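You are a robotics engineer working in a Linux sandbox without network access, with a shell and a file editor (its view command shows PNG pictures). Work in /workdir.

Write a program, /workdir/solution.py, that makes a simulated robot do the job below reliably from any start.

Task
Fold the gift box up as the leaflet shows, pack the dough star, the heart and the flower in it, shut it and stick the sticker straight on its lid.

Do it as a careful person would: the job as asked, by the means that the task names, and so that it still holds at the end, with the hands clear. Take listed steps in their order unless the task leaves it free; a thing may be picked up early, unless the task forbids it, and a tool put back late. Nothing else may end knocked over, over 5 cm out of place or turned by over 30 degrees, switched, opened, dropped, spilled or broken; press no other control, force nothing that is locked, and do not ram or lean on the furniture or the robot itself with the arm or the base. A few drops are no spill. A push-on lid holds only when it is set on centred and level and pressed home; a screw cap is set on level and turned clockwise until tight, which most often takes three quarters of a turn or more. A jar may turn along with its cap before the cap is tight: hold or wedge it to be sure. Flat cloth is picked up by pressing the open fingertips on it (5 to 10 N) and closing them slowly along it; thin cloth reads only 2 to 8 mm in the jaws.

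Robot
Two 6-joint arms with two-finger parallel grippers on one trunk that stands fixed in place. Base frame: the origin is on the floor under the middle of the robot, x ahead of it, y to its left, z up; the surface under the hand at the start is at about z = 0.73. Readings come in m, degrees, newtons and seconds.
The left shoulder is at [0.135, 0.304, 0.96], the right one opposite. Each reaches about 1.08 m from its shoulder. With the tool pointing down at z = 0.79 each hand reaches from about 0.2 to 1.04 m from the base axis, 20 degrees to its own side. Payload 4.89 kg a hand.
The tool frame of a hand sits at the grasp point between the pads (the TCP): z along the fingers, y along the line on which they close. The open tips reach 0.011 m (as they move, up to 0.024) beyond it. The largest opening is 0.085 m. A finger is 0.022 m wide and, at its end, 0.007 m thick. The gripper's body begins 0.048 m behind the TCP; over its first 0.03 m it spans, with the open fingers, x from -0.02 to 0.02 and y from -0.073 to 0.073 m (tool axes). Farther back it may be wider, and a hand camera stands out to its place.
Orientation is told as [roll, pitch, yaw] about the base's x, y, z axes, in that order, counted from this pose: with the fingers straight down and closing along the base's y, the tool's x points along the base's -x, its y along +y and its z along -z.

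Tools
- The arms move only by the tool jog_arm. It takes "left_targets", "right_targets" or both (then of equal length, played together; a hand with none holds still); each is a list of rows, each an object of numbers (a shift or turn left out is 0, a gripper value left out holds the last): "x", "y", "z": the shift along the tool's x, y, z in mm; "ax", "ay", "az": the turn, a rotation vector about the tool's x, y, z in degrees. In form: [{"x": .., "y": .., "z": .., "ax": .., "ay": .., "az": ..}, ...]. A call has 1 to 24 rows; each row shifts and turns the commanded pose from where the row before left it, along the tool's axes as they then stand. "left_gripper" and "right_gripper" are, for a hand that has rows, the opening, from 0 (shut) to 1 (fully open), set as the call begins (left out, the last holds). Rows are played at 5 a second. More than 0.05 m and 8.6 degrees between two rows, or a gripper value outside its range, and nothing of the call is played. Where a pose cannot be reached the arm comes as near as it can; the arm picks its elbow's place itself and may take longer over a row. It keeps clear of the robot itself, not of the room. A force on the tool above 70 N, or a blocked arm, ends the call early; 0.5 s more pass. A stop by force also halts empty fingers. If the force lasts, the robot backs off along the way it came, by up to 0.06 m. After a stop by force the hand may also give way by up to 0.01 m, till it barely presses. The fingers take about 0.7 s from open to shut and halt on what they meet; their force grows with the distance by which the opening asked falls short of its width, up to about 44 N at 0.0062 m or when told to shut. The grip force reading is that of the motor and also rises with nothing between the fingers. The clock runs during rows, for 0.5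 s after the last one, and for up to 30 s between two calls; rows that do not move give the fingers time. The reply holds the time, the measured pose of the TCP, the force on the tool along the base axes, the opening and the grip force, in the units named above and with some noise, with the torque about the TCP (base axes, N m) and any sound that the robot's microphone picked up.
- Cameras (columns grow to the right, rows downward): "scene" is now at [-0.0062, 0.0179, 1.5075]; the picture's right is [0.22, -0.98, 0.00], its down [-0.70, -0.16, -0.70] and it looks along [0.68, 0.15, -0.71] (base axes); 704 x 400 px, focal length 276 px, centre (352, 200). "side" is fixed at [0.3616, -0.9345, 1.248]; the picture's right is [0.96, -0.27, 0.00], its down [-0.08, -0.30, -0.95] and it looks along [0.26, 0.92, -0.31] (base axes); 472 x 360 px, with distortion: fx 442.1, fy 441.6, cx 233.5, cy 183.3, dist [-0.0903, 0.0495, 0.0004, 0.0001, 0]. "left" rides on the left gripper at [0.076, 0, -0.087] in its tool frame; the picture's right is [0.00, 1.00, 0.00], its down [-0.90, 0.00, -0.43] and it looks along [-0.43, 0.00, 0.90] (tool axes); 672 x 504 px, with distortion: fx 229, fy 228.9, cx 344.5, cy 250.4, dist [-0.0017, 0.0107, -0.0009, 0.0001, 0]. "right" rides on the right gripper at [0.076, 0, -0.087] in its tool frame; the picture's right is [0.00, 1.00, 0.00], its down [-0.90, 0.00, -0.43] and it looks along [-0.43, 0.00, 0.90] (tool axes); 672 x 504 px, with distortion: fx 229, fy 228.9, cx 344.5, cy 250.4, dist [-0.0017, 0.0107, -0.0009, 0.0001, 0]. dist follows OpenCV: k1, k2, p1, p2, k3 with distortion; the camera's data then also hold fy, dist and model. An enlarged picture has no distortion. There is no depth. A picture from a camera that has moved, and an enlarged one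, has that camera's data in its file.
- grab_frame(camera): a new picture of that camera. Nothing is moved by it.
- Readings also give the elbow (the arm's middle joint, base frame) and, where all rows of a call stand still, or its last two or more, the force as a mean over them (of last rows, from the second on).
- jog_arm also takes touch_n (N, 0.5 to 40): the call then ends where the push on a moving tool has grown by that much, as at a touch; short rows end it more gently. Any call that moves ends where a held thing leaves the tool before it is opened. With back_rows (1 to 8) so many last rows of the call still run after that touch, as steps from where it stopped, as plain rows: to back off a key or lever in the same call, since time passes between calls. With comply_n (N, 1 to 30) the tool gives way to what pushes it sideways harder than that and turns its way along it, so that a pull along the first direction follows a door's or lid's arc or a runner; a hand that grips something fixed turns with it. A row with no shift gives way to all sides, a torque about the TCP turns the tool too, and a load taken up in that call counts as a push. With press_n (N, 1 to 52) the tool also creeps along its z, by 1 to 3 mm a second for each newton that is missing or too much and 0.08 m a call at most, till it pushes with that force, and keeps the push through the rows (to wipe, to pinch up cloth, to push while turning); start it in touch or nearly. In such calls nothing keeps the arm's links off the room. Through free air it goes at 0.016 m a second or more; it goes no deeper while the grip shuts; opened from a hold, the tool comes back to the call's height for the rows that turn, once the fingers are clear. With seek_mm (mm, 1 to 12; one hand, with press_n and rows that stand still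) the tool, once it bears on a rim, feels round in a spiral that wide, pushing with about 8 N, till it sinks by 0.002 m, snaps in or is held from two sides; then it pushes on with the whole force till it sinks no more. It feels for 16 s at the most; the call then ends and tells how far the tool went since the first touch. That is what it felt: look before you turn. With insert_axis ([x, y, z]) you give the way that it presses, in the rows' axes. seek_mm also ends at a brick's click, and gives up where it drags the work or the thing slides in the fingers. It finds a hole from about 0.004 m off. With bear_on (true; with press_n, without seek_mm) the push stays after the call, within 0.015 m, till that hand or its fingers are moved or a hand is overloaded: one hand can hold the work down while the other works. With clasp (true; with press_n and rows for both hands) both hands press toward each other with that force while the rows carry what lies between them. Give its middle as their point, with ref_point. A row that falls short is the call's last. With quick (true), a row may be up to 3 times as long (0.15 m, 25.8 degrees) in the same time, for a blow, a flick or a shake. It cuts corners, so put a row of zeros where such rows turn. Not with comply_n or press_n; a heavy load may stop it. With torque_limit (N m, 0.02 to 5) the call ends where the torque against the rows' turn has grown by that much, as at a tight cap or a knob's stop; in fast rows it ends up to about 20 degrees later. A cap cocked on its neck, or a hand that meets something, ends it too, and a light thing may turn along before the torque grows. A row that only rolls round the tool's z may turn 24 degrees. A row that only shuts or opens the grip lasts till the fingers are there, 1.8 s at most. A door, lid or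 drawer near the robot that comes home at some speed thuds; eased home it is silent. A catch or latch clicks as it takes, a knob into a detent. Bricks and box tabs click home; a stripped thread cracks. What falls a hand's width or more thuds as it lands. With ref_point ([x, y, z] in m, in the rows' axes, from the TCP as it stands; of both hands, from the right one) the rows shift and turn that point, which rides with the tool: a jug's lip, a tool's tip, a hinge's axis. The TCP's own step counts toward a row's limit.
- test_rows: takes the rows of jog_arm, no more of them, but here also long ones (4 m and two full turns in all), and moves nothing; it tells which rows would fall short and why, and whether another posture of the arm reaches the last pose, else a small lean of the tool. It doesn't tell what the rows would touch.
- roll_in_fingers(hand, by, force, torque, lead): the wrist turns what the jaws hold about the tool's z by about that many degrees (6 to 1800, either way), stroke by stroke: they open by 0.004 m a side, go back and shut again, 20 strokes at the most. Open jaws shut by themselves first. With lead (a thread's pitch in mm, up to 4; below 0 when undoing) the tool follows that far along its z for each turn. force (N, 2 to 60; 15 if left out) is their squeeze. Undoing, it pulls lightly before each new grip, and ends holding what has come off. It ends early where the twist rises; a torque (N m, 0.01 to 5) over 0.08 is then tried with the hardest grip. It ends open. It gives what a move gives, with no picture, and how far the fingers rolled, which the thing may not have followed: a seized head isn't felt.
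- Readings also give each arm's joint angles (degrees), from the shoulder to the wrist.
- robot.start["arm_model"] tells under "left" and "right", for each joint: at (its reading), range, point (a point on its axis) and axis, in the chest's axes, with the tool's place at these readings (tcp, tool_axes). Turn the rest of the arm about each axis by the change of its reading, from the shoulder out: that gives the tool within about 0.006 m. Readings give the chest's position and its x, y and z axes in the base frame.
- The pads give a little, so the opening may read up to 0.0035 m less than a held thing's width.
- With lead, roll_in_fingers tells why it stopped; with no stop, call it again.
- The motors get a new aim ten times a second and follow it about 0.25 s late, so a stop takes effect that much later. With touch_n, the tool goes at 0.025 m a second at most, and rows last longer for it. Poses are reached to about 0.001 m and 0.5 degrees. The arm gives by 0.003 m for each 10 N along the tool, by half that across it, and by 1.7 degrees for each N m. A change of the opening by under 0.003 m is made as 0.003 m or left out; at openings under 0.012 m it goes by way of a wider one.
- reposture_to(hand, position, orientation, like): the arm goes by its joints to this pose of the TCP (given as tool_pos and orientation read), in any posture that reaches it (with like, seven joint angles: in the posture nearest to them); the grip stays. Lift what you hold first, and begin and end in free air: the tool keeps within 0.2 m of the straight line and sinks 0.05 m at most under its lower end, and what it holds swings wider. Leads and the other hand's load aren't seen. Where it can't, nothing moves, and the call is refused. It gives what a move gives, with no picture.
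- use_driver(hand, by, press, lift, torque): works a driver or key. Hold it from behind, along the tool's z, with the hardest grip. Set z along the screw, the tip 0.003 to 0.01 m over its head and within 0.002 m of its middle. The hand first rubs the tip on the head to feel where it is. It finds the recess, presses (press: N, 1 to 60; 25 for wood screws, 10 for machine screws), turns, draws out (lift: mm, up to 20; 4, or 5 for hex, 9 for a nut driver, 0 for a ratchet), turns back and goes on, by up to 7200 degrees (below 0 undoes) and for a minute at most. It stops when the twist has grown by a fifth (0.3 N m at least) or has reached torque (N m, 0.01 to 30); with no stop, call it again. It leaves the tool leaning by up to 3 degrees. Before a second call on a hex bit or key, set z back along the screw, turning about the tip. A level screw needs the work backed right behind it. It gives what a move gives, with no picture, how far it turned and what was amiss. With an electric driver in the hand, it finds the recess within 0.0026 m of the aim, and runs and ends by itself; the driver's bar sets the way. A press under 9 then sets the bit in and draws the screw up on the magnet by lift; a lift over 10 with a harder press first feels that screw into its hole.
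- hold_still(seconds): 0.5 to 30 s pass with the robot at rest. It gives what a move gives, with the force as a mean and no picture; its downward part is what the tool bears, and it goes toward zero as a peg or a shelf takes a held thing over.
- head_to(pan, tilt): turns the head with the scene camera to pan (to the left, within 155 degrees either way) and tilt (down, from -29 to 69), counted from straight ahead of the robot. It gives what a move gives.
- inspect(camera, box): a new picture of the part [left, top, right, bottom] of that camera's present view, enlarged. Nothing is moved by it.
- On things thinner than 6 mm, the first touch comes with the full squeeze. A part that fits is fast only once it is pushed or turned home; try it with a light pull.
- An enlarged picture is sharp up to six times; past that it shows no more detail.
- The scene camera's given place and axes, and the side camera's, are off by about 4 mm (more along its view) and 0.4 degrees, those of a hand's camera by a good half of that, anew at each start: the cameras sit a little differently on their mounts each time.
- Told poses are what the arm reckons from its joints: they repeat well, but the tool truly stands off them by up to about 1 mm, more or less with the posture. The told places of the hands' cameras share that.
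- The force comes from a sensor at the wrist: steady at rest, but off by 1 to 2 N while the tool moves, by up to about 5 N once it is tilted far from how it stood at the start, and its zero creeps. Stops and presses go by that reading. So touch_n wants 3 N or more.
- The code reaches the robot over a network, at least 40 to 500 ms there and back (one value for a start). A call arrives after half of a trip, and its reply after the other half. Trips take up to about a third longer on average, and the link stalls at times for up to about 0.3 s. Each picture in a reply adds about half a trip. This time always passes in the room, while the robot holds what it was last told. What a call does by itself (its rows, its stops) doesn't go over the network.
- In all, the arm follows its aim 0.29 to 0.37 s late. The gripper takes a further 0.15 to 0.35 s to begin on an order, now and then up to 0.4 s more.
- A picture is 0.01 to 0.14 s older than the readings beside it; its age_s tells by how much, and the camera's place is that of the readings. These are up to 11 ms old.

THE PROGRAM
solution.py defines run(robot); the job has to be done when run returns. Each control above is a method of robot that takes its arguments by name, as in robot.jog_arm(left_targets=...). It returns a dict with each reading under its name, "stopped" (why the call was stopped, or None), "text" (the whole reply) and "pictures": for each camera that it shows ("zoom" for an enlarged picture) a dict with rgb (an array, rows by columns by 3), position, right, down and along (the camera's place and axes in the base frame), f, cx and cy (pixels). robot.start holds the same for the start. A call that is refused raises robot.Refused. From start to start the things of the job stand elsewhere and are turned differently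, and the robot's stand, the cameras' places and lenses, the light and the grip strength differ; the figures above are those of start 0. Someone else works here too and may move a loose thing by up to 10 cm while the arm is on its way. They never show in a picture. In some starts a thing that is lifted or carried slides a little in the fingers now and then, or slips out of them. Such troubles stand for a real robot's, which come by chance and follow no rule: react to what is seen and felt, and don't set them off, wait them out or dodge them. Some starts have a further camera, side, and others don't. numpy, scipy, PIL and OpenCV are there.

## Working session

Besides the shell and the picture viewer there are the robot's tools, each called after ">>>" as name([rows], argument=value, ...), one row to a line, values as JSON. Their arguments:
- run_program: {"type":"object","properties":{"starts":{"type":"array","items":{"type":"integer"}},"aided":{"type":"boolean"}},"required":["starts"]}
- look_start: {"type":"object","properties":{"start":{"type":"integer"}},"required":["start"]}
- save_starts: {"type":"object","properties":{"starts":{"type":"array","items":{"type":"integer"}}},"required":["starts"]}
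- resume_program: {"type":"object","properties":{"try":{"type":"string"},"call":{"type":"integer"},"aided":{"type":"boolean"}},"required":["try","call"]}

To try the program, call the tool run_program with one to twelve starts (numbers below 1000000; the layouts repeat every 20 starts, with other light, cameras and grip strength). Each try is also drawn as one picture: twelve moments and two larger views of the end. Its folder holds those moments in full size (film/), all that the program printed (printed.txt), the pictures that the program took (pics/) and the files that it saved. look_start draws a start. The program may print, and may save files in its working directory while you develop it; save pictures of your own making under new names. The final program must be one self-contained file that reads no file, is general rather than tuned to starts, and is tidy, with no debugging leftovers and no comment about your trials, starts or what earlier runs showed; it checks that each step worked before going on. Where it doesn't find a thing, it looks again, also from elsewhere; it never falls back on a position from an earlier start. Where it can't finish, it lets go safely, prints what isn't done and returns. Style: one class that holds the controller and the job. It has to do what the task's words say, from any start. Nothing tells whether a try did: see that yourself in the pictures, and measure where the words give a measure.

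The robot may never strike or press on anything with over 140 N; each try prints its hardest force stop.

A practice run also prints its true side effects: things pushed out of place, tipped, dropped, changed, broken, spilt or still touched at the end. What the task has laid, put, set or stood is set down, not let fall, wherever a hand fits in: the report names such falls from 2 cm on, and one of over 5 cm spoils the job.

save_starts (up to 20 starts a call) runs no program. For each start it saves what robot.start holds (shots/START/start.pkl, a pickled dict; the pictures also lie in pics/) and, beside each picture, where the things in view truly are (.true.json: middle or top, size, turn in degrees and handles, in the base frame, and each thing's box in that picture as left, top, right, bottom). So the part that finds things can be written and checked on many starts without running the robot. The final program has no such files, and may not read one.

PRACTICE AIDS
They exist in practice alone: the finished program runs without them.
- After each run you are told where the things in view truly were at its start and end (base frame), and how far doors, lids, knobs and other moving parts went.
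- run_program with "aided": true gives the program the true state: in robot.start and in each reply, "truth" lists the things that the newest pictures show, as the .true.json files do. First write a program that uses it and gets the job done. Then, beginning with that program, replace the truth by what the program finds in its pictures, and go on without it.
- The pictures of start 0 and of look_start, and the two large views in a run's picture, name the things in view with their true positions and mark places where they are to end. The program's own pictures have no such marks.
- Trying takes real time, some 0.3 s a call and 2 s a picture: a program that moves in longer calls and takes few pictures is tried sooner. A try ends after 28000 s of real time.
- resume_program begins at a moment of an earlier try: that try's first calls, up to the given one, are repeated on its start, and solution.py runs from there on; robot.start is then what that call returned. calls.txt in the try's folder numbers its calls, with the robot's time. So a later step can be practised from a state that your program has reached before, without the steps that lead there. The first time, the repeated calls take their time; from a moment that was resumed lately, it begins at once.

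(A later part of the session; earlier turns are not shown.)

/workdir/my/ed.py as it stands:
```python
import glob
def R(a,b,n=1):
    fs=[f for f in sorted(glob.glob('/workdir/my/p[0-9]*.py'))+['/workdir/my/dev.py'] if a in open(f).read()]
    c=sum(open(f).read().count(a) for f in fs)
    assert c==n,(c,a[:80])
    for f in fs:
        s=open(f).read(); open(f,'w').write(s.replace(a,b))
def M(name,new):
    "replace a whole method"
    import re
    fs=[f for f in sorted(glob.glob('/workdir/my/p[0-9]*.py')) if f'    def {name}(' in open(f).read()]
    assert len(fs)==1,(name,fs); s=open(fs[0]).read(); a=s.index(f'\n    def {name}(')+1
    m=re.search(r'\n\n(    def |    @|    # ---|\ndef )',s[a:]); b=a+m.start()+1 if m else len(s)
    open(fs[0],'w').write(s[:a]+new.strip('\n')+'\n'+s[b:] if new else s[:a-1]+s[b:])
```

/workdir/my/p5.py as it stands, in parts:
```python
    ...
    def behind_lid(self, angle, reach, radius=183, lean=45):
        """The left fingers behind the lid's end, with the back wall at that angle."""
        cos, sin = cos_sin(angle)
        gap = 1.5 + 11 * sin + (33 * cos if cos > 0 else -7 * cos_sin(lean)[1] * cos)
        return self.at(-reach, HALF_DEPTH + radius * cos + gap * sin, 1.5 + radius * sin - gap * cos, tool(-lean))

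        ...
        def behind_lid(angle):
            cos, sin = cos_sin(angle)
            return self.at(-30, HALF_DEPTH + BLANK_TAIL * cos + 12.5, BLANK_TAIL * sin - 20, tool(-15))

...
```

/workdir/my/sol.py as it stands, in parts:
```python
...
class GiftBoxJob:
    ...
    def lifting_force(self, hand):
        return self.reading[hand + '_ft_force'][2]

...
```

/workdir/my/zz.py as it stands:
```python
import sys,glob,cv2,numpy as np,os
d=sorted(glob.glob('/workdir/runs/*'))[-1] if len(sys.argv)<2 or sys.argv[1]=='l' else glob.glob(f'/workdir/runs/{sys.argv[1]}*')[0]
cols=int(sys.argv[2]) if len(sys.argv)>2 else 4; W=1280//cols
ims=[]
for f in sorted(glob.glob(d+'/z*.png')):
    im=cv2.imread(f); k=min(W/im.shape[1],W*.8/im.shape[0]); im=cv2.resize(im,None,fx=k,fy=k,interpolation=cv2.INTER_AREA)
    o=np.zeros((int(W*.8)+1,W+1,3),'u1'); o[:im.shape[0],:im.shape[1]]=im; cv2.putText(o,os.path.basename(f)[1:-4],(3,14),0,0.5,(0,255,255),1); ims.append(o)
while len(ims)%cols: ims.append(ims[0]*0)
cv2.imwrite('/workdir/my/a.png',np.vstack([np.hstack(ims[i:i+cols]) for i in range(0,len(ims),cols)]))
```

>>> resume_program(try="061_start27", call=37, aided=true)

```text
start 27: the program ran to its end; ended at 193 s after 80 calls; force stops 0; side effects: none; picture: runs/063_start27/film.png
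truly, at the start (base frame, m): gift box middle [0.681, 0.041, 0.731], turned -98.0 degrees; dough star middle [0.819, 0.344, 0.739], turned -135.0 degrees; gift box inside top [0.685, 0.04, 0.733], turned -98.0 degrees; heart middle [0.912, 0.335, 0.739], turned 67.0 degrees; flower middle [0.868, 0.193, 0.739], turned 107.0 degrees; sticker middle [0.702, -0.306, 0.805], turned -99.0 degrees; gift box right inner wall middle [0.656, -0.135, 0.731], turned to 0.0 degrees (shut 90.0, open 0.0); gift box right wall top middle [0.66, -0.105, 0.731], turned to 0.0 degrees (shut 90.0, open 0.0); gift box right outer wall middle [0.665, -0.074, 0.731], turned to -0.0 degrees (shut 90.0, open 0.0); leg piece middle [0.679, 0.499, 0.735], turned 25.0 degrees; gift box right front ear middle [0.584, -0.056, 0.731], turned to -0.0 degrees (shut 90.0, open 0.0); dough bead middle [0.76, 0.485, 0.748], turned 90.0 degrees; gift box left inner wall middle [0.707, 0.216, 0.731], turned to 0.0 degrees (shut 90.0, open 0.0); gift box right back ear middle [0.747, -0.08, 0.731], turned to 0.0 degrees (shut 90.0, open 0.0); gift box left wall top middle [0.702, 0.186, 0.731], turned to 0.0 degrees (shut 90.0, open 0.0); gift box left front ear middle [0.615, 0.161, 0.731], turned to -0.0 degrees (shut 90.0, open 0.0)
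truly, at the end (base frame, m): gift box middle [0.648, 0.028, 0.731], turned -90.0 degrees; dough star middle [0.819, 0.344, 0.739], turned -135.0 degrees; gift box inside top [0.652, 0.028, 0.733], turned -90.0 degrees; heart middle [0.912, 0.335, 0.739], turned 67.0 degrees; flower middle [0.868, 0.193, 0.739], turned 107.0 degrees; sticker middle [0.702, -0.306, 0.805], turned -99.0 degrees; gift box left lid wing middle [0.703, 0.125, 0.843], turned to 0.3 degrees (shut 90.0, open 0.0); gift box right lid wing middle [0.702, -0.069, 0.843], turned to 0.2 degrees (shut 90.0, open 0.0); gift box left inner wall middle [0.649, 0.205, 0.732], turned to 0.1 degrees (shut 90.0, open 0.0); gift box right inner wall middle [0.647, -0.149, 0.732], turned to 0.1 degrees (shut 90.0, open 0.0); gift box left front ear middle [0.587, 0.138, 0.757], turned to -0.8 degrees (shut 90.0, open 0.0); sticker feeder middle [0.761, -0.316, 0.767], turned -99.0 degrees; gift box left wall top middle [0.648, 0.175, 0.732], turned to -0.1 degrees (shut 90.0, open 0.0); gift box right front ear middle [0.586, -0.081, 0.757], turned to -0.8 degrees (shut 90.0, open 0.0); gift box right wall top middle [0.647, -0.119, 0.732], turned to 1.3 degrees (shut 90.0, open 0.0); gift box left outer wall middle [0.648, 0.144, 0.732], turned to 0.0 degrees (shut 90.0, open 0.0)
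truly, parts that move: gift box right inner wall turns from 90 (shut) to 0 (open) degrees: 0 at the start, 0 to 0.1 on the way, 0.1 at the end; gift box right wall top turns from 90 (shut) to 0 (open) degrees: 0 at the start, -0.1 to 3 on the way, 1.3 at the end; gift box right outer wall turns from 90 (shut) to 0 (open) degrees: -0 at the start, -0.2 to 2.4 on the way, 0 at the end; gift box right front ear turns from 90 (shut) to 0 (open) degrees: -0 at the start, -0.8 to -0 on the way, -0.8 at the end; gift box left inner wall turns from 90 (shut) to 0 (open) degrees: 0 at the start, 0 to 0.1 on the way, 0.1 at the end; gift box right back ear turns from 90 (shut) to 0 (open) degrees: 0 at the start, -38.9 to 0.2 on the way, -20.1 at the end; gift box left wall top turns from 90 (shut) to 0 (open) degrees: 0 at the start, -0.1 to 0 on the way, -0.1 at the end; gift box left front ear turns from 90 (shut) to 0 (open) degrees: -0 at the start, -0.8 to -0 on the way, -0.8 at the end
```

```bash
cd /workdir; my/l | sed 's/R(1[23].*//' | paste -s -d' ' | sed 's/ #/\n#/g; s/  */ /g' | cut -c1-150; python3 my/zz.py l 5
```

```text
== 063_start27 [4] raise the back wall
#37 t=81 
#38 swing_back_wall:827 L(-179.5,243.1,116.7) F(-0.1,-0.8,0.7) o0.0 
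#39 bear_down:265 
#40 swing_back_wall:831 L(-149.6,242.3,42.5) F(-1.0,-0.9,1.0) o0.0 err(-0.3,0.0,0.1) tilt0 z0.732 
#43 swing_back_wall:831 L(-109.1,242.6,17.5) F(0.4,-1.0,1.2) o0.0 err(-0.3,0.0,0.1) tilt0 z0.732 
#44 swing_back_wall:831 L(-57.4,242.7,18.5) F(-2.6,0.9,1.9) o0.0 err(-0.3,0.0,0.1) tilt1 z0.733 
#45 swing_back_wall:831 L(-56.3,240.9,30.2) F(-0.2,-0.9,0.0) o0.0 err(-0.3,0.0,0.1) tilt0 z0.732 
#48 swing_back_wall:831 L(-56.8,232.9,62.6) F(0.1,-1.1,0.2) o0.0 err(-0.3,0.0,0.1) tilt2 z0.735 
#49 swing_back_wall:831 L(-57.1,218.5,93.1) F(-0.6,-0.7,0.5) o0.0 back=34 lid=3 err(-0.3,0.0,0.1) tilt3 z0.735 
#50 swing_back_wall:831 L(-56.7,198.4,121.2) F(-0.2,-0.5,0.0) o0.0 err(-0.3,0.0,0.1) tilt3 z0.735 
#53 swing_back_wall:831 L(-48.3,173.0,145.5) F(-1.2,0.4,0.6) o0.0 lid=8 err(-0.3,0.0,0.1) tilt3 z0.736 
#54 swing_back_wall:831 L(-39.1,141.2,165.3) F(-0.9,0.4,-0.3) o0.0 err(-0.3,0.0,0.1) tilt3 z0.735 
#55 swing_back_wall:831 L(-31.8,107.7,180.4) F(-3.9,1.2,2.8) o0.0 Rrim=3 err(0.7,0.0,0.1) tilt4 z0.739 
#58 swing_back_wall:831 L(-30.9,70.1,184.7) F(-2.7,0.2,1.9) o0.0 err(0.7,0.0,0.1) tilt4 z0.739 
#59 swing_back_wall:831 L(-29.9,38.5,183.7) F(-0.1,-0.1,0.6) o0.0 err(-0.3,0.0,0.1) tilt1 z0.733 
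#60 swing_back_wall:831 L(-30.0,7.6,178.4) F(-0.4,-0.3,0.8) o0.0 err(-0.3,0.0,0.1) tilt1 z0.733 
#63 swing_back_wall:831 L(-30.2,-22.0,166.9) F(-0.7,0.4,0.3) o0.0 err(-0.3,0.0,0.1) tilt0 z0.732 
#64 leave_back_wall:835 L(-15.0,36.3,190.7) F(-0.5,0.3,0.5) o0.0 lid=5 err(-0.3,0.0,0.1) tilt0 z0.732 
#65 leave_back_wall:835 L(-15.4,88.7,189.4) F(-0.2,0.1,0.4) o0.0 err(-0.3,0.0,0.1) tilt0 z0.732 
#68 leave_back_wall:835 L(-14.3,143.3,171.6) F(-0.7,0.8,0.6) o0.0 lid=3 err(-0.3,0.0,0.1) tilt0 z0.732 
#69 leave_back_wall:835 L(-14.9,166.9,237.6) F(-0.3,-0.1,0.4) o0.0 back=52 err(-0.3,0.0,0.1) tilt0 z0.732 
#70 leave_back_wall:836 
#71 leave_back_wall:836 
#72 leave_back_wall:837 L(-260.6,-39.3,190.1) F(-0.2,0.2,0.9) o0.0 R(259.4,-39.0,189.4) F(-1.3,-0.4,-0.4) o27.9 look q0.84 mv(0.3,0.8,-0.0) err(-0.6,-
#73 t=116 err(-0.6,-0.8,0.1) 
#74 swing_back_wall:827 L(-179.5,226.0,179.2) F(0.2,-1.1,0.3) o0.0 
#75 bear_down:265 
#76 swing_back_wall:831 L(-149.5,225.4,104.8) F(0.0,-0.6,0.7) o0.0 err(-0.6,-0.8,0.1) tilt0 z0.732 
#77 swing_back_wall:831 L(-109.2,224.7,80.4) F(-0.6,-1.1,0.1) o0.0 err(-0.6,-0.8,0.1) tilt0 z0.732 
#78 swing_back_wall:831 L(-57.0,225.0,80.5) F(0.0,-0.7,0.1) o0.0 err(-0.6,0.2,0.1) tilt0 z0.732 
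#79 swing_back_wall:831 L(-57.0,218.4,93.2) F(-0.3,-1.0,0.8) o0.0 err(-0.6,0.2,0.1) tilt0 z0.732 
#80 swing_back_wall:831 L(-56.7,197.5,121.9) F(-0.9,-1.1,0.6) o0.0 err(-0.6,0.2,0.1) tilt0 z0.732 
#83 swing_back_wall:831 L(-48.2,171.2,146.7) F(-0.5,-1.1,0.5) o0.0 err(-0.6,0.2,0.1) tilt1 z0.733 
#84 swing_back_wall:831 L(-39.5,140.7,166.3) F(-0.9,-0.1,1.3) o0.0 err(-0.6,0.2,0.1) tilt2 z0.734 
#85 swing_back_wall:831 L(-33.1,107.1,181.1) F(-5.1,-0.0,3.1) o0.0 err(0.4,0.2,0.1) tilt3 z0.737 
#88 swing_back_wall:831 L(-31.6,70.0,186.1) F(-1.8,-0.1,1.3) o0.0 err(0.4,0.2,0.1) tilt4 z0.738 
#89 swing_back_wall:831 L(-30.7,37.9,184.8) F(-0.4,-0.1,0.7) o0.0 err(-0.6,0.2,0.1) tilt0 z0.732 
#90 swing_back_wall:831 L(-30.5,6.6,178.9) F(-0.0,0.2,0.6) o0.0 lid=6 err(-0.6,0.2,0.1) tilt0 z0.732 
#93 swing_back_wall:831 L(-30.6,-23.7,167.9) F(-0.6,-0.2,0.5) o0.0 err(-0.6,0.2,0.1) tilt0 z0.732 
#94 fold_back:853 L(-30.3,-6.9,128.0) F(-1.3,-0.5,2.0) o0.0 err(-0.6,0.2,0.1) tilt0 z0.732 
#95 fold_back:853 L(-25.3,8.2,90.5) F(-0.5,-0.2,2.2) o0.0 back=122 err(-0.6,0.2,0.1) tilt0 z0.732 
#98 fold_back:853 L(-15.1,25.0,59.7) F(-1.0,0.3,2.0) o0.0 back=127 err(-0.6,0.2,0.1) tilt0 z0.732 
#99 fold_back:853 L(-4.7,41.8,33.9) F(-1.1,1.0,2.5) o0.0 back=132 lid=1 err(0.4,1.2,0.1) tilt0 z0.732 
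#100 fold_back:853 L(-4.7,38.8,30.7) F(-0.5,4.4,4.9) o0.0 back=138 Lbe=-3 Rbe=-4 err(0.4,1.2,0.1) tilt0 z0.731 
#103 fold_back:857 L(-4.6,36.6,28.1) F(-0.9,7.0,13.7) o0.0 back=142 Lbe=-11 Rbe=-11 err(0.4,1.2,0.1) tilt0 z0.731 
#104 fold_back:857 L(-4.7,35.2,26.5) F(-2.1,3.6,15.9) o0.0 back=145 Lbe=-18 Rbe=-18 err(0.4,1.2,0.1) tilt0 z0.731 
#105 fold_back:857 L(-4.8,34.7,25.6) F(-2.1,2.2,15.5) o0.0 Lbe=-24 Rbe=-24 err(0.4,1.2,0.1) tilt0 z0.731 
#108 fold_back:857 L(-4.7,34.3,25.0) F(-1.9,1.4,14.5) o0.0 back=148 Lbe=-27 Rbe=-27 err(0.4,1.2,0.1) tilt0 z0.731 
#109 fold_back:857 L(-4.7,34.1,24.7) F(-1.8,1.2,14.5) o0.0 err(0.4,1.2,0.1) tilt0 z0.731 
#110 fold_back:857 L(-4.7,34.1,24.7) F(-2.0,1.5,14.1) o0.0 err(0.4,1.2,0.1) tilt0 z0.731 
#113 fold_back:857 L(-4.7,34.1,24.6) F(-1.9,1.1,13.8) o0.0 err(0.4,1.2,0.1) tilt0 z0.731 
#115 fold_back:861 L(-4.5,37.5,28.6) F(-1.3,1.2,0.6) o0.0 back=142 Lbe=-21 Rbe=-21 err(0.4,1.2,0.1) tilt0 z0.732 
#118 fold_back:861 L(-4.4,42.7,32.8) F(-0.5,0.3,1.4) o0.0 back=132 err(0.4,1.2,0.1) tilt0 z0.732 
#119 fold_back:861 L(-14.5,27.8,61.2) F(-0.0,1.3,0.1) o0.0 back=126 err(0.4,1.2,0.1) tilt0 z0.732 
#120 fold_back:861 L(-15.3,16.4,93.5) F(-0.0,0.3,0.4) o0.0 back=120 err(0.4,1.2,0.1) tilt0 z0.732 
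#123 fold_back:861 L(-15.6,16.2,146.3) F(-0.2,0.8,0.3) o0.0 err(0.4,1.2,0.1) tilt0 z0.732 
#124 leave_back_wall:835 L(-15.7,35.7,190.8) F(-0.5,-0.4,-0.2) o0.0 err(0.4,1.2,0.1) tilt0 z0.732 
#125 leave_back_wall:835 L(-15.0,88.0,188.6) F(-0.5,-0.1,0.7) o0.0 err(0.4,1.2,0.1) tilt0 z0.732 
#128 leave_back_wall:835 L(-15.3,143.3,172.4) F(-0.2,-0.0,0.7) o0.0 err(0.4,1.2,0.1) tilt0 z0.732 
#129 leave_back_wall:835 L(-15.1,167.2,238.0) F(-0.7,0.1,0.0) o0.0 back=90 err(0.4,1.2,0.1) tilt0 z0.732 
#130 leave_back_wall:836 
#131 leave_back_wall:836 
#132 leave_back_wall:837 L(-260.2,-39.4,190.0) F(-0.3,-0.4,0.6) o0.0 R(259.8,-38.7,190.4) F(-0.4,-1.1,0.0) o27.9 look q0.83 mv(0.7,1.4,-0.2) err(-0.2,
#133 t=193 err(-0.2,-0.2,0.4)
```

```bash
cd /workdir; tail -4 runs/063_start27/log.txt | cut -c1-200; python3 - <<'E'
import sys; sys.path.insert(0,'my')
from ed import *
R("""*(self.behind_lid(angle, np.interp(angle, (50, 80), (57, 30))) for angle in range(20, 121, 10) if angle > start))""",
"""*(self.behind_lid(angle, np.interp(angle, (50, 90), (57, 36)), np.interp(angle, (50, 80), (183, 189)))
                  for angle in range(20, 121, 10) if angle > start))""")
R("self.behind_lid(start, 110), self.behind_lid(start, 57),","self.behind_lid(start, 110), self.behind_lid(start, 59),")
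E
cat > my/x.py <<'E'
E
my/mk from=58_12:4 v=4,5 last=7
```

```text
   #131 leave_back_wall:836 R(123.8,-15.7,36.5) F(-1.3,-1.0,-0.1) o27.9 
   #132 leave_back_wall:837 L(-260.2,-39.4,190.0) F(-0.3,-0.4,0.6) o0.0 R(259.8,-38.7,190.4) F(-0.4,-1.1,0.0) o27.9 
  look q0.83 mv(0.7,1.4,-0.2) err(-0.2,-0.2,0.4) back 91/90 Lbe -22/-20 Rbe -22/-20 | 
end #133 t=193 err(-0.2,-0.2,0.4)
resume 058_start12 call 79
```

>>> resume_program(try="058_start12", call=79, aided=true)

```text
start 12: the program ran to its end; ended at 274 s after 36 calls; force stops 0; side effects: home box front is still touched; picture: runs/064_start12/film.png
truly, at the start (base frame, m): gift box middle [0.632, -0.092, 0.731], turned 54.0 degrees; dough star middle [0.821, 0.26, 0.739], turned 106.0 degrees; gift box inside top [0.628, -0.09, 0.733], turned 54.0 degrees; heart middle [0.667, 0.266, 0.739], turned -159.0 degrees; flower middle [0.598, 0.192, 0.739], turned 103.0 degrees; sticker middle [0.622, -0.387, 0.805], turned -59.0 degrees; sticker feeder middle [0.673, -0.356, 0.767], turned -59.0 degrees; gift box left inner wall middle [0.526, -0.235, 0.731], turned to 0.0 degrees (shut 90.0, open 0.0); gift box left wall top middle [0.544, -0.21, 0.731], turned to 0.0 degrees (shut 90.0, open 0.0); gift box left front ear middle [0.633, -0.229, 0.731], turned to -0.0 degrees (shut 90.0, open 0.0); gift box left outer wall middle [0.563, -0.185, 0.731], turned to -0.0 degrees (shut 90.0, open 0.0); gift box left back ear middle [0.5, -0.131, 0.731], turned to 0.0 degrees (shut 90.0, open 0.0); dough bead middle [0.66, 0.435, 0.748], turned 90.0 degrees; black round brick middle [0.567, -0.487, 0.742], turned -92.0 degrees; gift box front wall middle [0.699, -0.142, 0.731], turned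 to 0.0 degrees (shut 90.0, open 0.0); leg piece middle [0.579, 0.449, 0.735], turned 25.0 degrees
truly, at the end (base frame, m): gift box middle [0.544, -0.042, 0.732], turned -89.0 degrees; dough star middle [0.821, 0.26, 0.739], turned 106.0 degrees; gift box inside top [0.548, -0.042, 0.733], turned -89.0 degrees; heart middle [0.667, 0.266, 0.739], turned -159.0 degrees; flower middle [0.598, 0.192, 0.739], turned 103.0 degrees; sticker middle [0.622, -0.387, 0.805], turned -59.0 degrees; gift box front wall middle [0.488, -0.043, 0.759], turned to 89.7 degrees (shut 90.0, open 0.0); gift box left front ear middle [0.486, 0.067, 0.758], turned to -0.7 degrees (shut 90.0, open 0.0); gift box left outer wall middle [0.542, 0.074, 0.732], turned to 0.1 degrees (shut 90.0, open 0.0); gift box back wall middle [0.606, -0.041, 0.759], turned to 78.3 degrees (shut 90.0, open 0.0); gift box right front ear middle [0.514, -0.127, 0.758], turned to 90.9 degrees (shut 90.0, open 0.0); gift box left wall top middle [0.542, 0.105, 0.732], turned to -0.0 degrees (shut 90.0, open 0.0); gift box left back ear middle [0.61, 0.068, 0.756], turned to -13.1 degrees (shut 90.0, open 0.0); gift box left inner wall middle [0.541, 0.135, 0.732], turned to 0.0 degrees (shut 90.0, open 0.0); gift box right back ear middle [0.583, -0.126, 0.762], turned to 90.9 degrees (shut 90.0, open 0.0); gift box lid middle [0.623, -0.04, 0.839], turned to 0.8 degrees (shut 90.0, open 0.0)
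truly, parts that move: gift box left inner wall turns from 90 (shut) to 0 (open) degrees: 0 at the start, 0 to 0.1 on the way, 0 at the end; gift box left wall top turns from 90 (shut) to 0 (open) degrees: 0 at the start, 0 to 0 on the way, -0 at the end; gift box left front ear turns from 90 (shut) to 0 (open) degrees: -0 at the start, -0.7 to -0 on the way, -0.7 at the end; gift box left outer wall turns from 90 (shut) to 0 (open) degrees: -0 at the start, -0 to 0.1 on the way, 0.1 at the end; gift box left back ear turns from 90 (shut) to 0 (open) degrees: 0 at the start, -27.8 to 0.3 on the way, -13.1 at the end; gift box front wall turns from 90 (shut) to 0 (open) degrees: 0 at the start, 0 to 89.8 on the way, 89.7 at the end; gift box right inner wall turns from 90 (shut) to 0 (open) degrees: -0 at the start, -0 to -0 on the way, -0 at the end; gift box right front ear turns from 90 (shut) to 0 (open) degrees: -0.7 at the start, -0.7 to 164.5 on the way, 90.9 at the end
```

```bash
cd /workdir; my/l | cut -c1-170
```

```text
== 064_start12
[4] raise the back wall #79 t=171 
   #80 swing_back_wall:827 L(-181.0,242.4,116.9) F(-0.1,0.7,-1.1) o0.0 R(125.2,-17.2,10.0) F(-1.0,1.9,-0.5) o28.0 
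   #81 bear_down:265 R(124.8,-16.7,7.3) F(-2.2,-1.7,29.9) o29.2 
   #82 swing_back_wall:831 L(-36.5,-26.3,172.7) F(-0.8,2.4,-1.1) o0.0 lid=9
   #83 leave_back_wall:836 L(-16.3,166.3,238.8) F(-0.0,-0.1,-1.0) o0.0 back=51 lid=1
   #84 leave_back_wall:837 R(125.2,-17.8,26.2) F(-1.1,1.6,-0.7) o28.0 stopped in row 3 (right hand): the held thing left the tool; the commanded pose is now the measured 
   #85 leave_back_wall:837 R(124.9,-16.7,36.9) F(-0.8,1.2,-0.7) o28.0 
   #86 leave_back_wall:838 L(-260.8,-40.1,189.1) F(0.0,0.7,-0.8) o0.0 R(260.3,-40.2,190.0) F(-1.0,1.4,-0.8) o28.0 
  look q0.81 mv(0.2,0.8,0.0) err(0.1,0.2,0.3) back 50/51 | 
[5] fold the back wall #87 t=190 err(0.1,0.2,0.3)
   #88 swing_back_wall:827 L(-180.1,227.1,176.5) F(0.0,1.2,-1.1) o0.0 R(123.6,-17.0,11.6) F(-0.8,1.4,-0.3) o28.0 
   #89 bear_down:265 R(123.7,-16.2,7.4) F(-1.7,-4.0,27.5) o29.2 
   #90 swing_back_wall:831 L(-37.6,-26.9,172.3) F(0.0,2.4,-0.8) o0.0 lid=7
   #91 fold_back:854 L(-4.7,38.9,30.8) F(-0.1,2.2,4.4) o0.0 back=136 lid=1
   #92 fold_back:858 L(-4.8,36.5,28.0) F(0.5,6.4,12.8) o0.0 back=141 Lbe=-8 Rbe=-8
   #93 fold_back:858 L(-4.8,35.7,26.0) F(-1.1,3.1,15.3) o0.0 back=144 Lbe=-16 Rbe=-16
   #94 fold_back:858 L(-4.6,35.1,24.8) F(-1.2,2.7,15.0) o0.0 Lbe=-20 Rbe=-20
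   #95 fold_back:858 L(-4.6,34.8,24.3) F(-0.7,2.3,13.7) o0.0 Lbe=-24 Rbe=-24
   #96 fold_back:858 L(-4.6,35.1,24.1) F(-1.1,2.1,12.3) o0.0 back=147
   #97 fold_back:858 L(-4.6,35.1,24.1) F(-1.1,2.3,11.0) o0.0 
   #98 fold_back:858 L(-4.6,35.1,24.1) F(-1.0,2.4,10.6) o0.0 Lbe=-26 Rbe=-26
   #100 fold_back:862 L(-15.6,16.3,147.0) F(0.0,0.8,-1.0) o0.0 Rbe=-13
   #101 leave_back_wall:836 L(-15.9,166.1,238.4) F(-0.9,0.9,-1.4) o0.0 back=88
   #102 leave_back_wall:837 R(124.0,-16.4,25.5) F(-0.7,1.7,-0.6) o28.4 stopped in row 3 (right hand): the held thing left the tool; the commanded pose is now the measured
   #103 leave_back_wall:837 R(124.0,-15.5,36.7) F(-0.8,1.3,-0.5) o28.8 
   #104 leave_back_wall:838 L(-260.5,-40.1,188.3) F(-0.1,0.7,-0.9) o0.0 R(259.2,-39.9,190.3) F(-1.0,1.3,-0.4) o28.4 
  look q0.82 mv(-0.0,0.1,0.1) err(0.2,0.1,0.1) back 90/88 Lbe -15/-28 Rbe -15/-13 | 
[6] fold the right ears #105 t=243 err(0.2,0.1,0.1)
  look q0.78 mv(0.6,-1.3,0.3) err(-0.4,0.4,-0.2) Rfe 93/91 Rbe 92/91 | front=90 back=78 Lbe=-13 Rfe=91 Rbe=91
end #115 t=274 err(-0.4,0.4,-0.2)
```

```bash
cd /workdir; python3 - <<'E'
import sys; sys.path.insert(0,'my')
from ed import *
R("if self.lifting_force('left') > 25:","if self.lifting_force('left') > 32:")
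E
my/mk from=58_15:20 v=20
```

```text
resume 058_start15 call 267
```

>>> resume_program(try="058_start15", call=267, aided=true)

```text
start 15: the program ran to its end; ended at 712 s after 44 calls; force stops 0; side effects: none; picture: runs/065_start15/film.png
truly, at the start (base frame, m): gift box middle [0.546, -0.073, 0.731], turned -102.0 degrees; dough star middle [0.506, 0.218, 0.739], turned 126.0 degrees; gift box inside top [0.55, -0.074, 0.733], turned -102.0 degrees; heart middle [0.676, 0.302, 0.739], turned -121.0 degrees; flower middle [0.743, 0.191, 0.739], turned 114.0 degrees; sticker middle [0.715, -0.419, 0.805], turned -56.0 degrees; gift box left inner wall middle [0.582, 0.1, 0.731], turned to 0.0 degrees (shut 90.0, open 0.0); gift box left wall top middle [0.576, 0.071, 0.731], turned to 0.0 degrees (shut 90.0, open 0.0); gift box left front ear middle [0.488, 0.051, 0.731], turned to -0.0 degrees (shut 90.0, open 0.0); gift box left outer wall middle [0.57, 0.04, 0.731], turned to -0.0 degrees (shut 90.0, open 0.0); gift box right back ear middle [0.605, -0.197, 0.731], turned to 0.0 degrees (shut 90.0, open 0.0); gift box right lid wing middle [0.69, -0.203, 0.731], turned to 0.0 degrees (shut 90.0, open 0.0); gift box left back ear middle [0.65, 0.017, 0.731], turned to 0.0 degrees (shut 90.0, open 0.0); dough bead middle [0.61, 0.385, 0.748], turned 90.0 degrees; gift box right wall top middle [0.516, -0.217, 0.731], turned to 0.0 degrees (shut 90.0, open 0.0); gift box right outer wall middle [0.522, -0.187, 0.731], turned to -0.0 degrees (shut 90.0, open 0.0)
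truly, at the end (base frame, m): gift box middle [0.5, -0.087, 0.731], turned -90.0 degrees; dough star middle [0.524, -0.038, 0.742], turned 63.0 degrees; gift box inside top [0.504, -0.087, 0.733], turned -90.0 degrees; heart middle [0.48, -0.082, 0.742], turned -89.0 degrees; flower middle [0.527, -0.108, 0.742], turned 123.0 degrees; sticker middle [0.499, -0.111, 0.786], turned -91.0 degrees; gift box left wall top middle [0.5, -0.002, 0.787], turned to 84.1 degrees (shut 90.0, open 0.0); gift box right wall top middle [0.499, -0.173, 0.787], turned to 84.0 degrees (shut 90.0, open 0.0); gift box left outer wall middle [0.5, 0.001, 0.759], turned to 89.5 degrees (shut 90.0, open 0.0); gift box left front ear middle [0.469, -0.002, 0.758], turned to 89.5 degrees (shut 90.0, open 0.0); gift box right outer wall middle [0.499, -0.176, 0.759], turned to 89.5 degrees (shut 90.0, open 0.0); gift box right front ear middle [0.467, -0.172, 0.758], turned to 89.5 degrees (shut 90.0, open 0.0); gift box left inner wall middle [0.5, -0.006, 0.76], turned to 95.1 degrees (shut 90.0, open 0.0); gift box left lid wing middle [0.501, -0.01, 0.764], turned to 89.5 degrees (shut 90.0, open 0.0); gift box right inner wall middle [0.499, -0.169, 0.76], turned to 95.2 degrees (shut 90.0, open 0.0); gift box right lid wing middle [0.5, -0.165, 0.764], turned to 88.9 degrees (shut 90.0, open 0.0)
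truly, parts that move: gift box left inner wall turns from 90 (shut) to 0 (open) degrees: 0 at the start, 0 to 110.4 on the way, 95.1 at the end; gift box left wall top turns from 90 (shut) to 0 (open) degrees: 0 at the start, -0.2 to 97.9 on the way, 84.1 at the end; gift box left front ear turns from 90 (shut) to 0 (open) degrees: -0 at the start, -12.4 to 164.7 on the way, 89.5 at the end; gift box left outer wall turns from 90 (shut) to 0 (open) degrees: -0 at the start, -0 to 90.5 on the way, 89.5 at the end; gift box right back ear turns from 90 (shut) to 0 (open) degrees: 0 at the start, -27.7 to 159.3 on the way, 89.5 at the end; gift box right lid wing turns from 90 (shut) to 0 (open) degrees: 0 at the start, -0.2 to 157.3 on the way, 88.9 at the end; gift box left back ear turns from 90 (shut) to 0 (open) degrees: 0 at the start, -27.7 to 161.5 on the way, 89.5 at the end; gift box right wall top turns from 90 (shut) to 0 (open) degrees: 0 at the start, -0.1 to 99.1 on the way, 84 at the end
```

```bash
cd /workdir; my/l | cut -c1-150
```

```text
== 065_start15
[20] stick the sticker on #267 t=622 
   #268 stand_aside:288 L(-667.0,-24.4,300.2) F(0.1,1.2,-0.7) o0.0 R(492.7,-17.9,299.8) F(-1.5,0.9,1.1) o0.0 
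  scene sticker q0.93 (332.1,217.9,75.0)y34.0 rel(35.8,-15.1) true sticker(330.1,216.6,75.0)y34t0 [0.805, 0.806]
   #271 stand_aside:288 L(-667.7,-24.4,300.0) F(-0.4,1.1,-0.5) o0.0 R(492.7,-17.1,299.9) F(-1.5,0.7,1.3) o0.0 
  test every row is in reach
   #273 peel_sticker:1241 R(337.9,209.9,165.0) F(-1.1,0.6,0.8) o59.8 
  right sticker q0.87 (332.5,216.7,75.0)y34.0 rel(-0.4,-1.2) true sticker(330.1,216.6,75.0)y34t0 [0.805, 0.806]
   #275 peel_sticker:1245 R(360.3,175.1,74.8) F(0.3,3.4,-1.1) o36.0 
   #276 peel_sticker:1246 R(337.4,209.5,75.0) F(0.3,2.8,-1.6) o36.0 
   #277 peel_sticker:1247 R(337.4,209.4,75.0) F(0.5,3.0,-0.9) o0.3 
   #278 peel_sticker:1248 R(343.3,200.6,135.5) F(0.4,2.9,-1.4) o0.3 
   #279 peel_sticker:1249 R(343.6,199.6,165.5) F(0.1,3.3,-1.6) o0.3 
  look q0.79 mv(-0.0,-0.0,-0.0) err(-0.5,-0.5,0.4)  | 
   #281 lay_sticker:1265 L(-94.2,22.6,201.0) F(-0.5,-0.1,-0.7) o84.7 R(-2.0,-2.2,96.3) F(-0.4,3.3,-0.3) o0.3 
  left sticker q0.75 (-9.2,8.0,89.4)y0.4 rel(-7.2,0.8) true sticker(-4.5,6.5,88.0)y0t42 [0.802, 0.834]
   #283 lay_sticker:1272 L(-82.3,11.0,121.9) F(0.7,1.4,1.4) o0.0 
   #284 lay_sticker:1273 R(25.6,-4.6,89.5) F(-0.5,2.7,-0.3) o0.3 
   #285 lay_sticker:1274 R(25.5,-11.7,64.3) F(-0.1,2.8,0.2) o0.3 
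   #286 lay_sticker:1275 L(18.2,10.9,68.0) F(0.2,0.8,1.9) o0.0 
   #287 lay_sticker:1278 L(17.9,11.5,60.2) F(-0.4,-0.6,7.2) o0.0 
   #288 lay_sticker:1279 R(25.7,-11.1,67.0) F(-0.5,3.2,-0.3) o8.2 
   #289 lay_sticker:1280 R(25.8,-41.6,66.9) F(-0.4,2.9,-0.7) o8.2 
   #290 lay_sticker:1281 R(259.5,-40.7,190.8) F(-0.8,1.3,0.8) o8.2 
   #291 lay_sticker:1282 L(-92.2,11.4,132.0) F(0.5,1.2,0.5) o0.0 
  look q0.79 mv(0.3,-0.4,-0.1) err(-0.8,-0.0,0.5)  | 
  scene sticker q0.96 (23.2,-0.0,57.0)y-1.0 rel(5.2,-2.0) true sticker(22.2,-0.8,56.0)y-1t2 [0.785, 0.787]
   #293 press_sticker:1289 L(23.4,0.5,87.6) F(-0.4,1.0,0.0) o0.0 
   #294 press_sticker:1291 L(12.8,12.2,57.4) F(-1.8,-1.4,10.0) o0.0 
   #295 press_sticker:1294 L(13.0,12.4,71.1) F(-0.8,0.9,-1.5) o0.0 
   #296 press_sticker:1291 L(33.1,11.8,57.2) F(-1.8,-0.6,8.9) o0.0 
   #297 press_sticker:1294 L(33.2,11.6,71.3) F(-1.3,1.3,-1.2) o0.0 
   #298 press_sticker:1291 L(32.9,-12.4,56.2) F(-1.4,-0.7,6.3) o0.0 
   #299 press_sticker:1294 L(33.0,-12.6,70.5) F(-0.8,0.4,-0.6) o0.0 
   #300 press_sticker:1291 L(13.0,-11.3,56.3) F(-1.0,0.1,5.6) o0.0 
   #301 press_sticker:1294 L(12.7,-12.4,70.5) F(-0.4,0.7,-1.3) o0.0 
   #302 press_sticker:1291 L(-8.3,-10.9,56.2) F(-3.0,-1.7,8.0) o0.0 
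   #303 press_sticker:1294 L(-8.5,-11.0,70.5) F(-0.7,0.6,-1.1) o0.0 
   #304 press_sticker:1291 L(-7.8,13.1,57.3) F(-3.2,-2.0,10.3) o0.0 
   #305 press_sticker:1294 L(-7.7,12.7,70.4) F(-0.6,0.2,-1.0) o0.0 
   #306 press_sticker:1291 L(53.6,11.0,57.1) F(-2.4,-1.2,8.5) o0.0 
   #307 press_sticker:1294 L(53.6,11.8,71.2) F(-0.2,1.0,-1.1) o0.0 
   #308 press_sticker:1291 L(53.7,-12.4,56.2) F(-1.4,0.2,6.9) o0.0 
   #309 press_sticker:1294 L(53.8,-12.8,71.3) F(-0.4,0.8,-0.9) o0.0 
   #310 press_sticker:1295 L(-260.9,-40.6,190.2) F(0.2,0.6,0.1) o0.0 
  look q0.79 mv(0.2,0.3,0.0) err(-1.0,-0.3,0.4)  | 
  scene sticker q0.96 (22.8,-0.8,57.0)y-1.0 rel(4.8,-2.8) true sticker(23.0,-1.1,56.0)y-1t2 [0.785, 0.787]
end #311 t=711 err(-1.0,-0.3,0.4)
```

```bash
cd /workdir; my/mk
```

```text
(no output)
```

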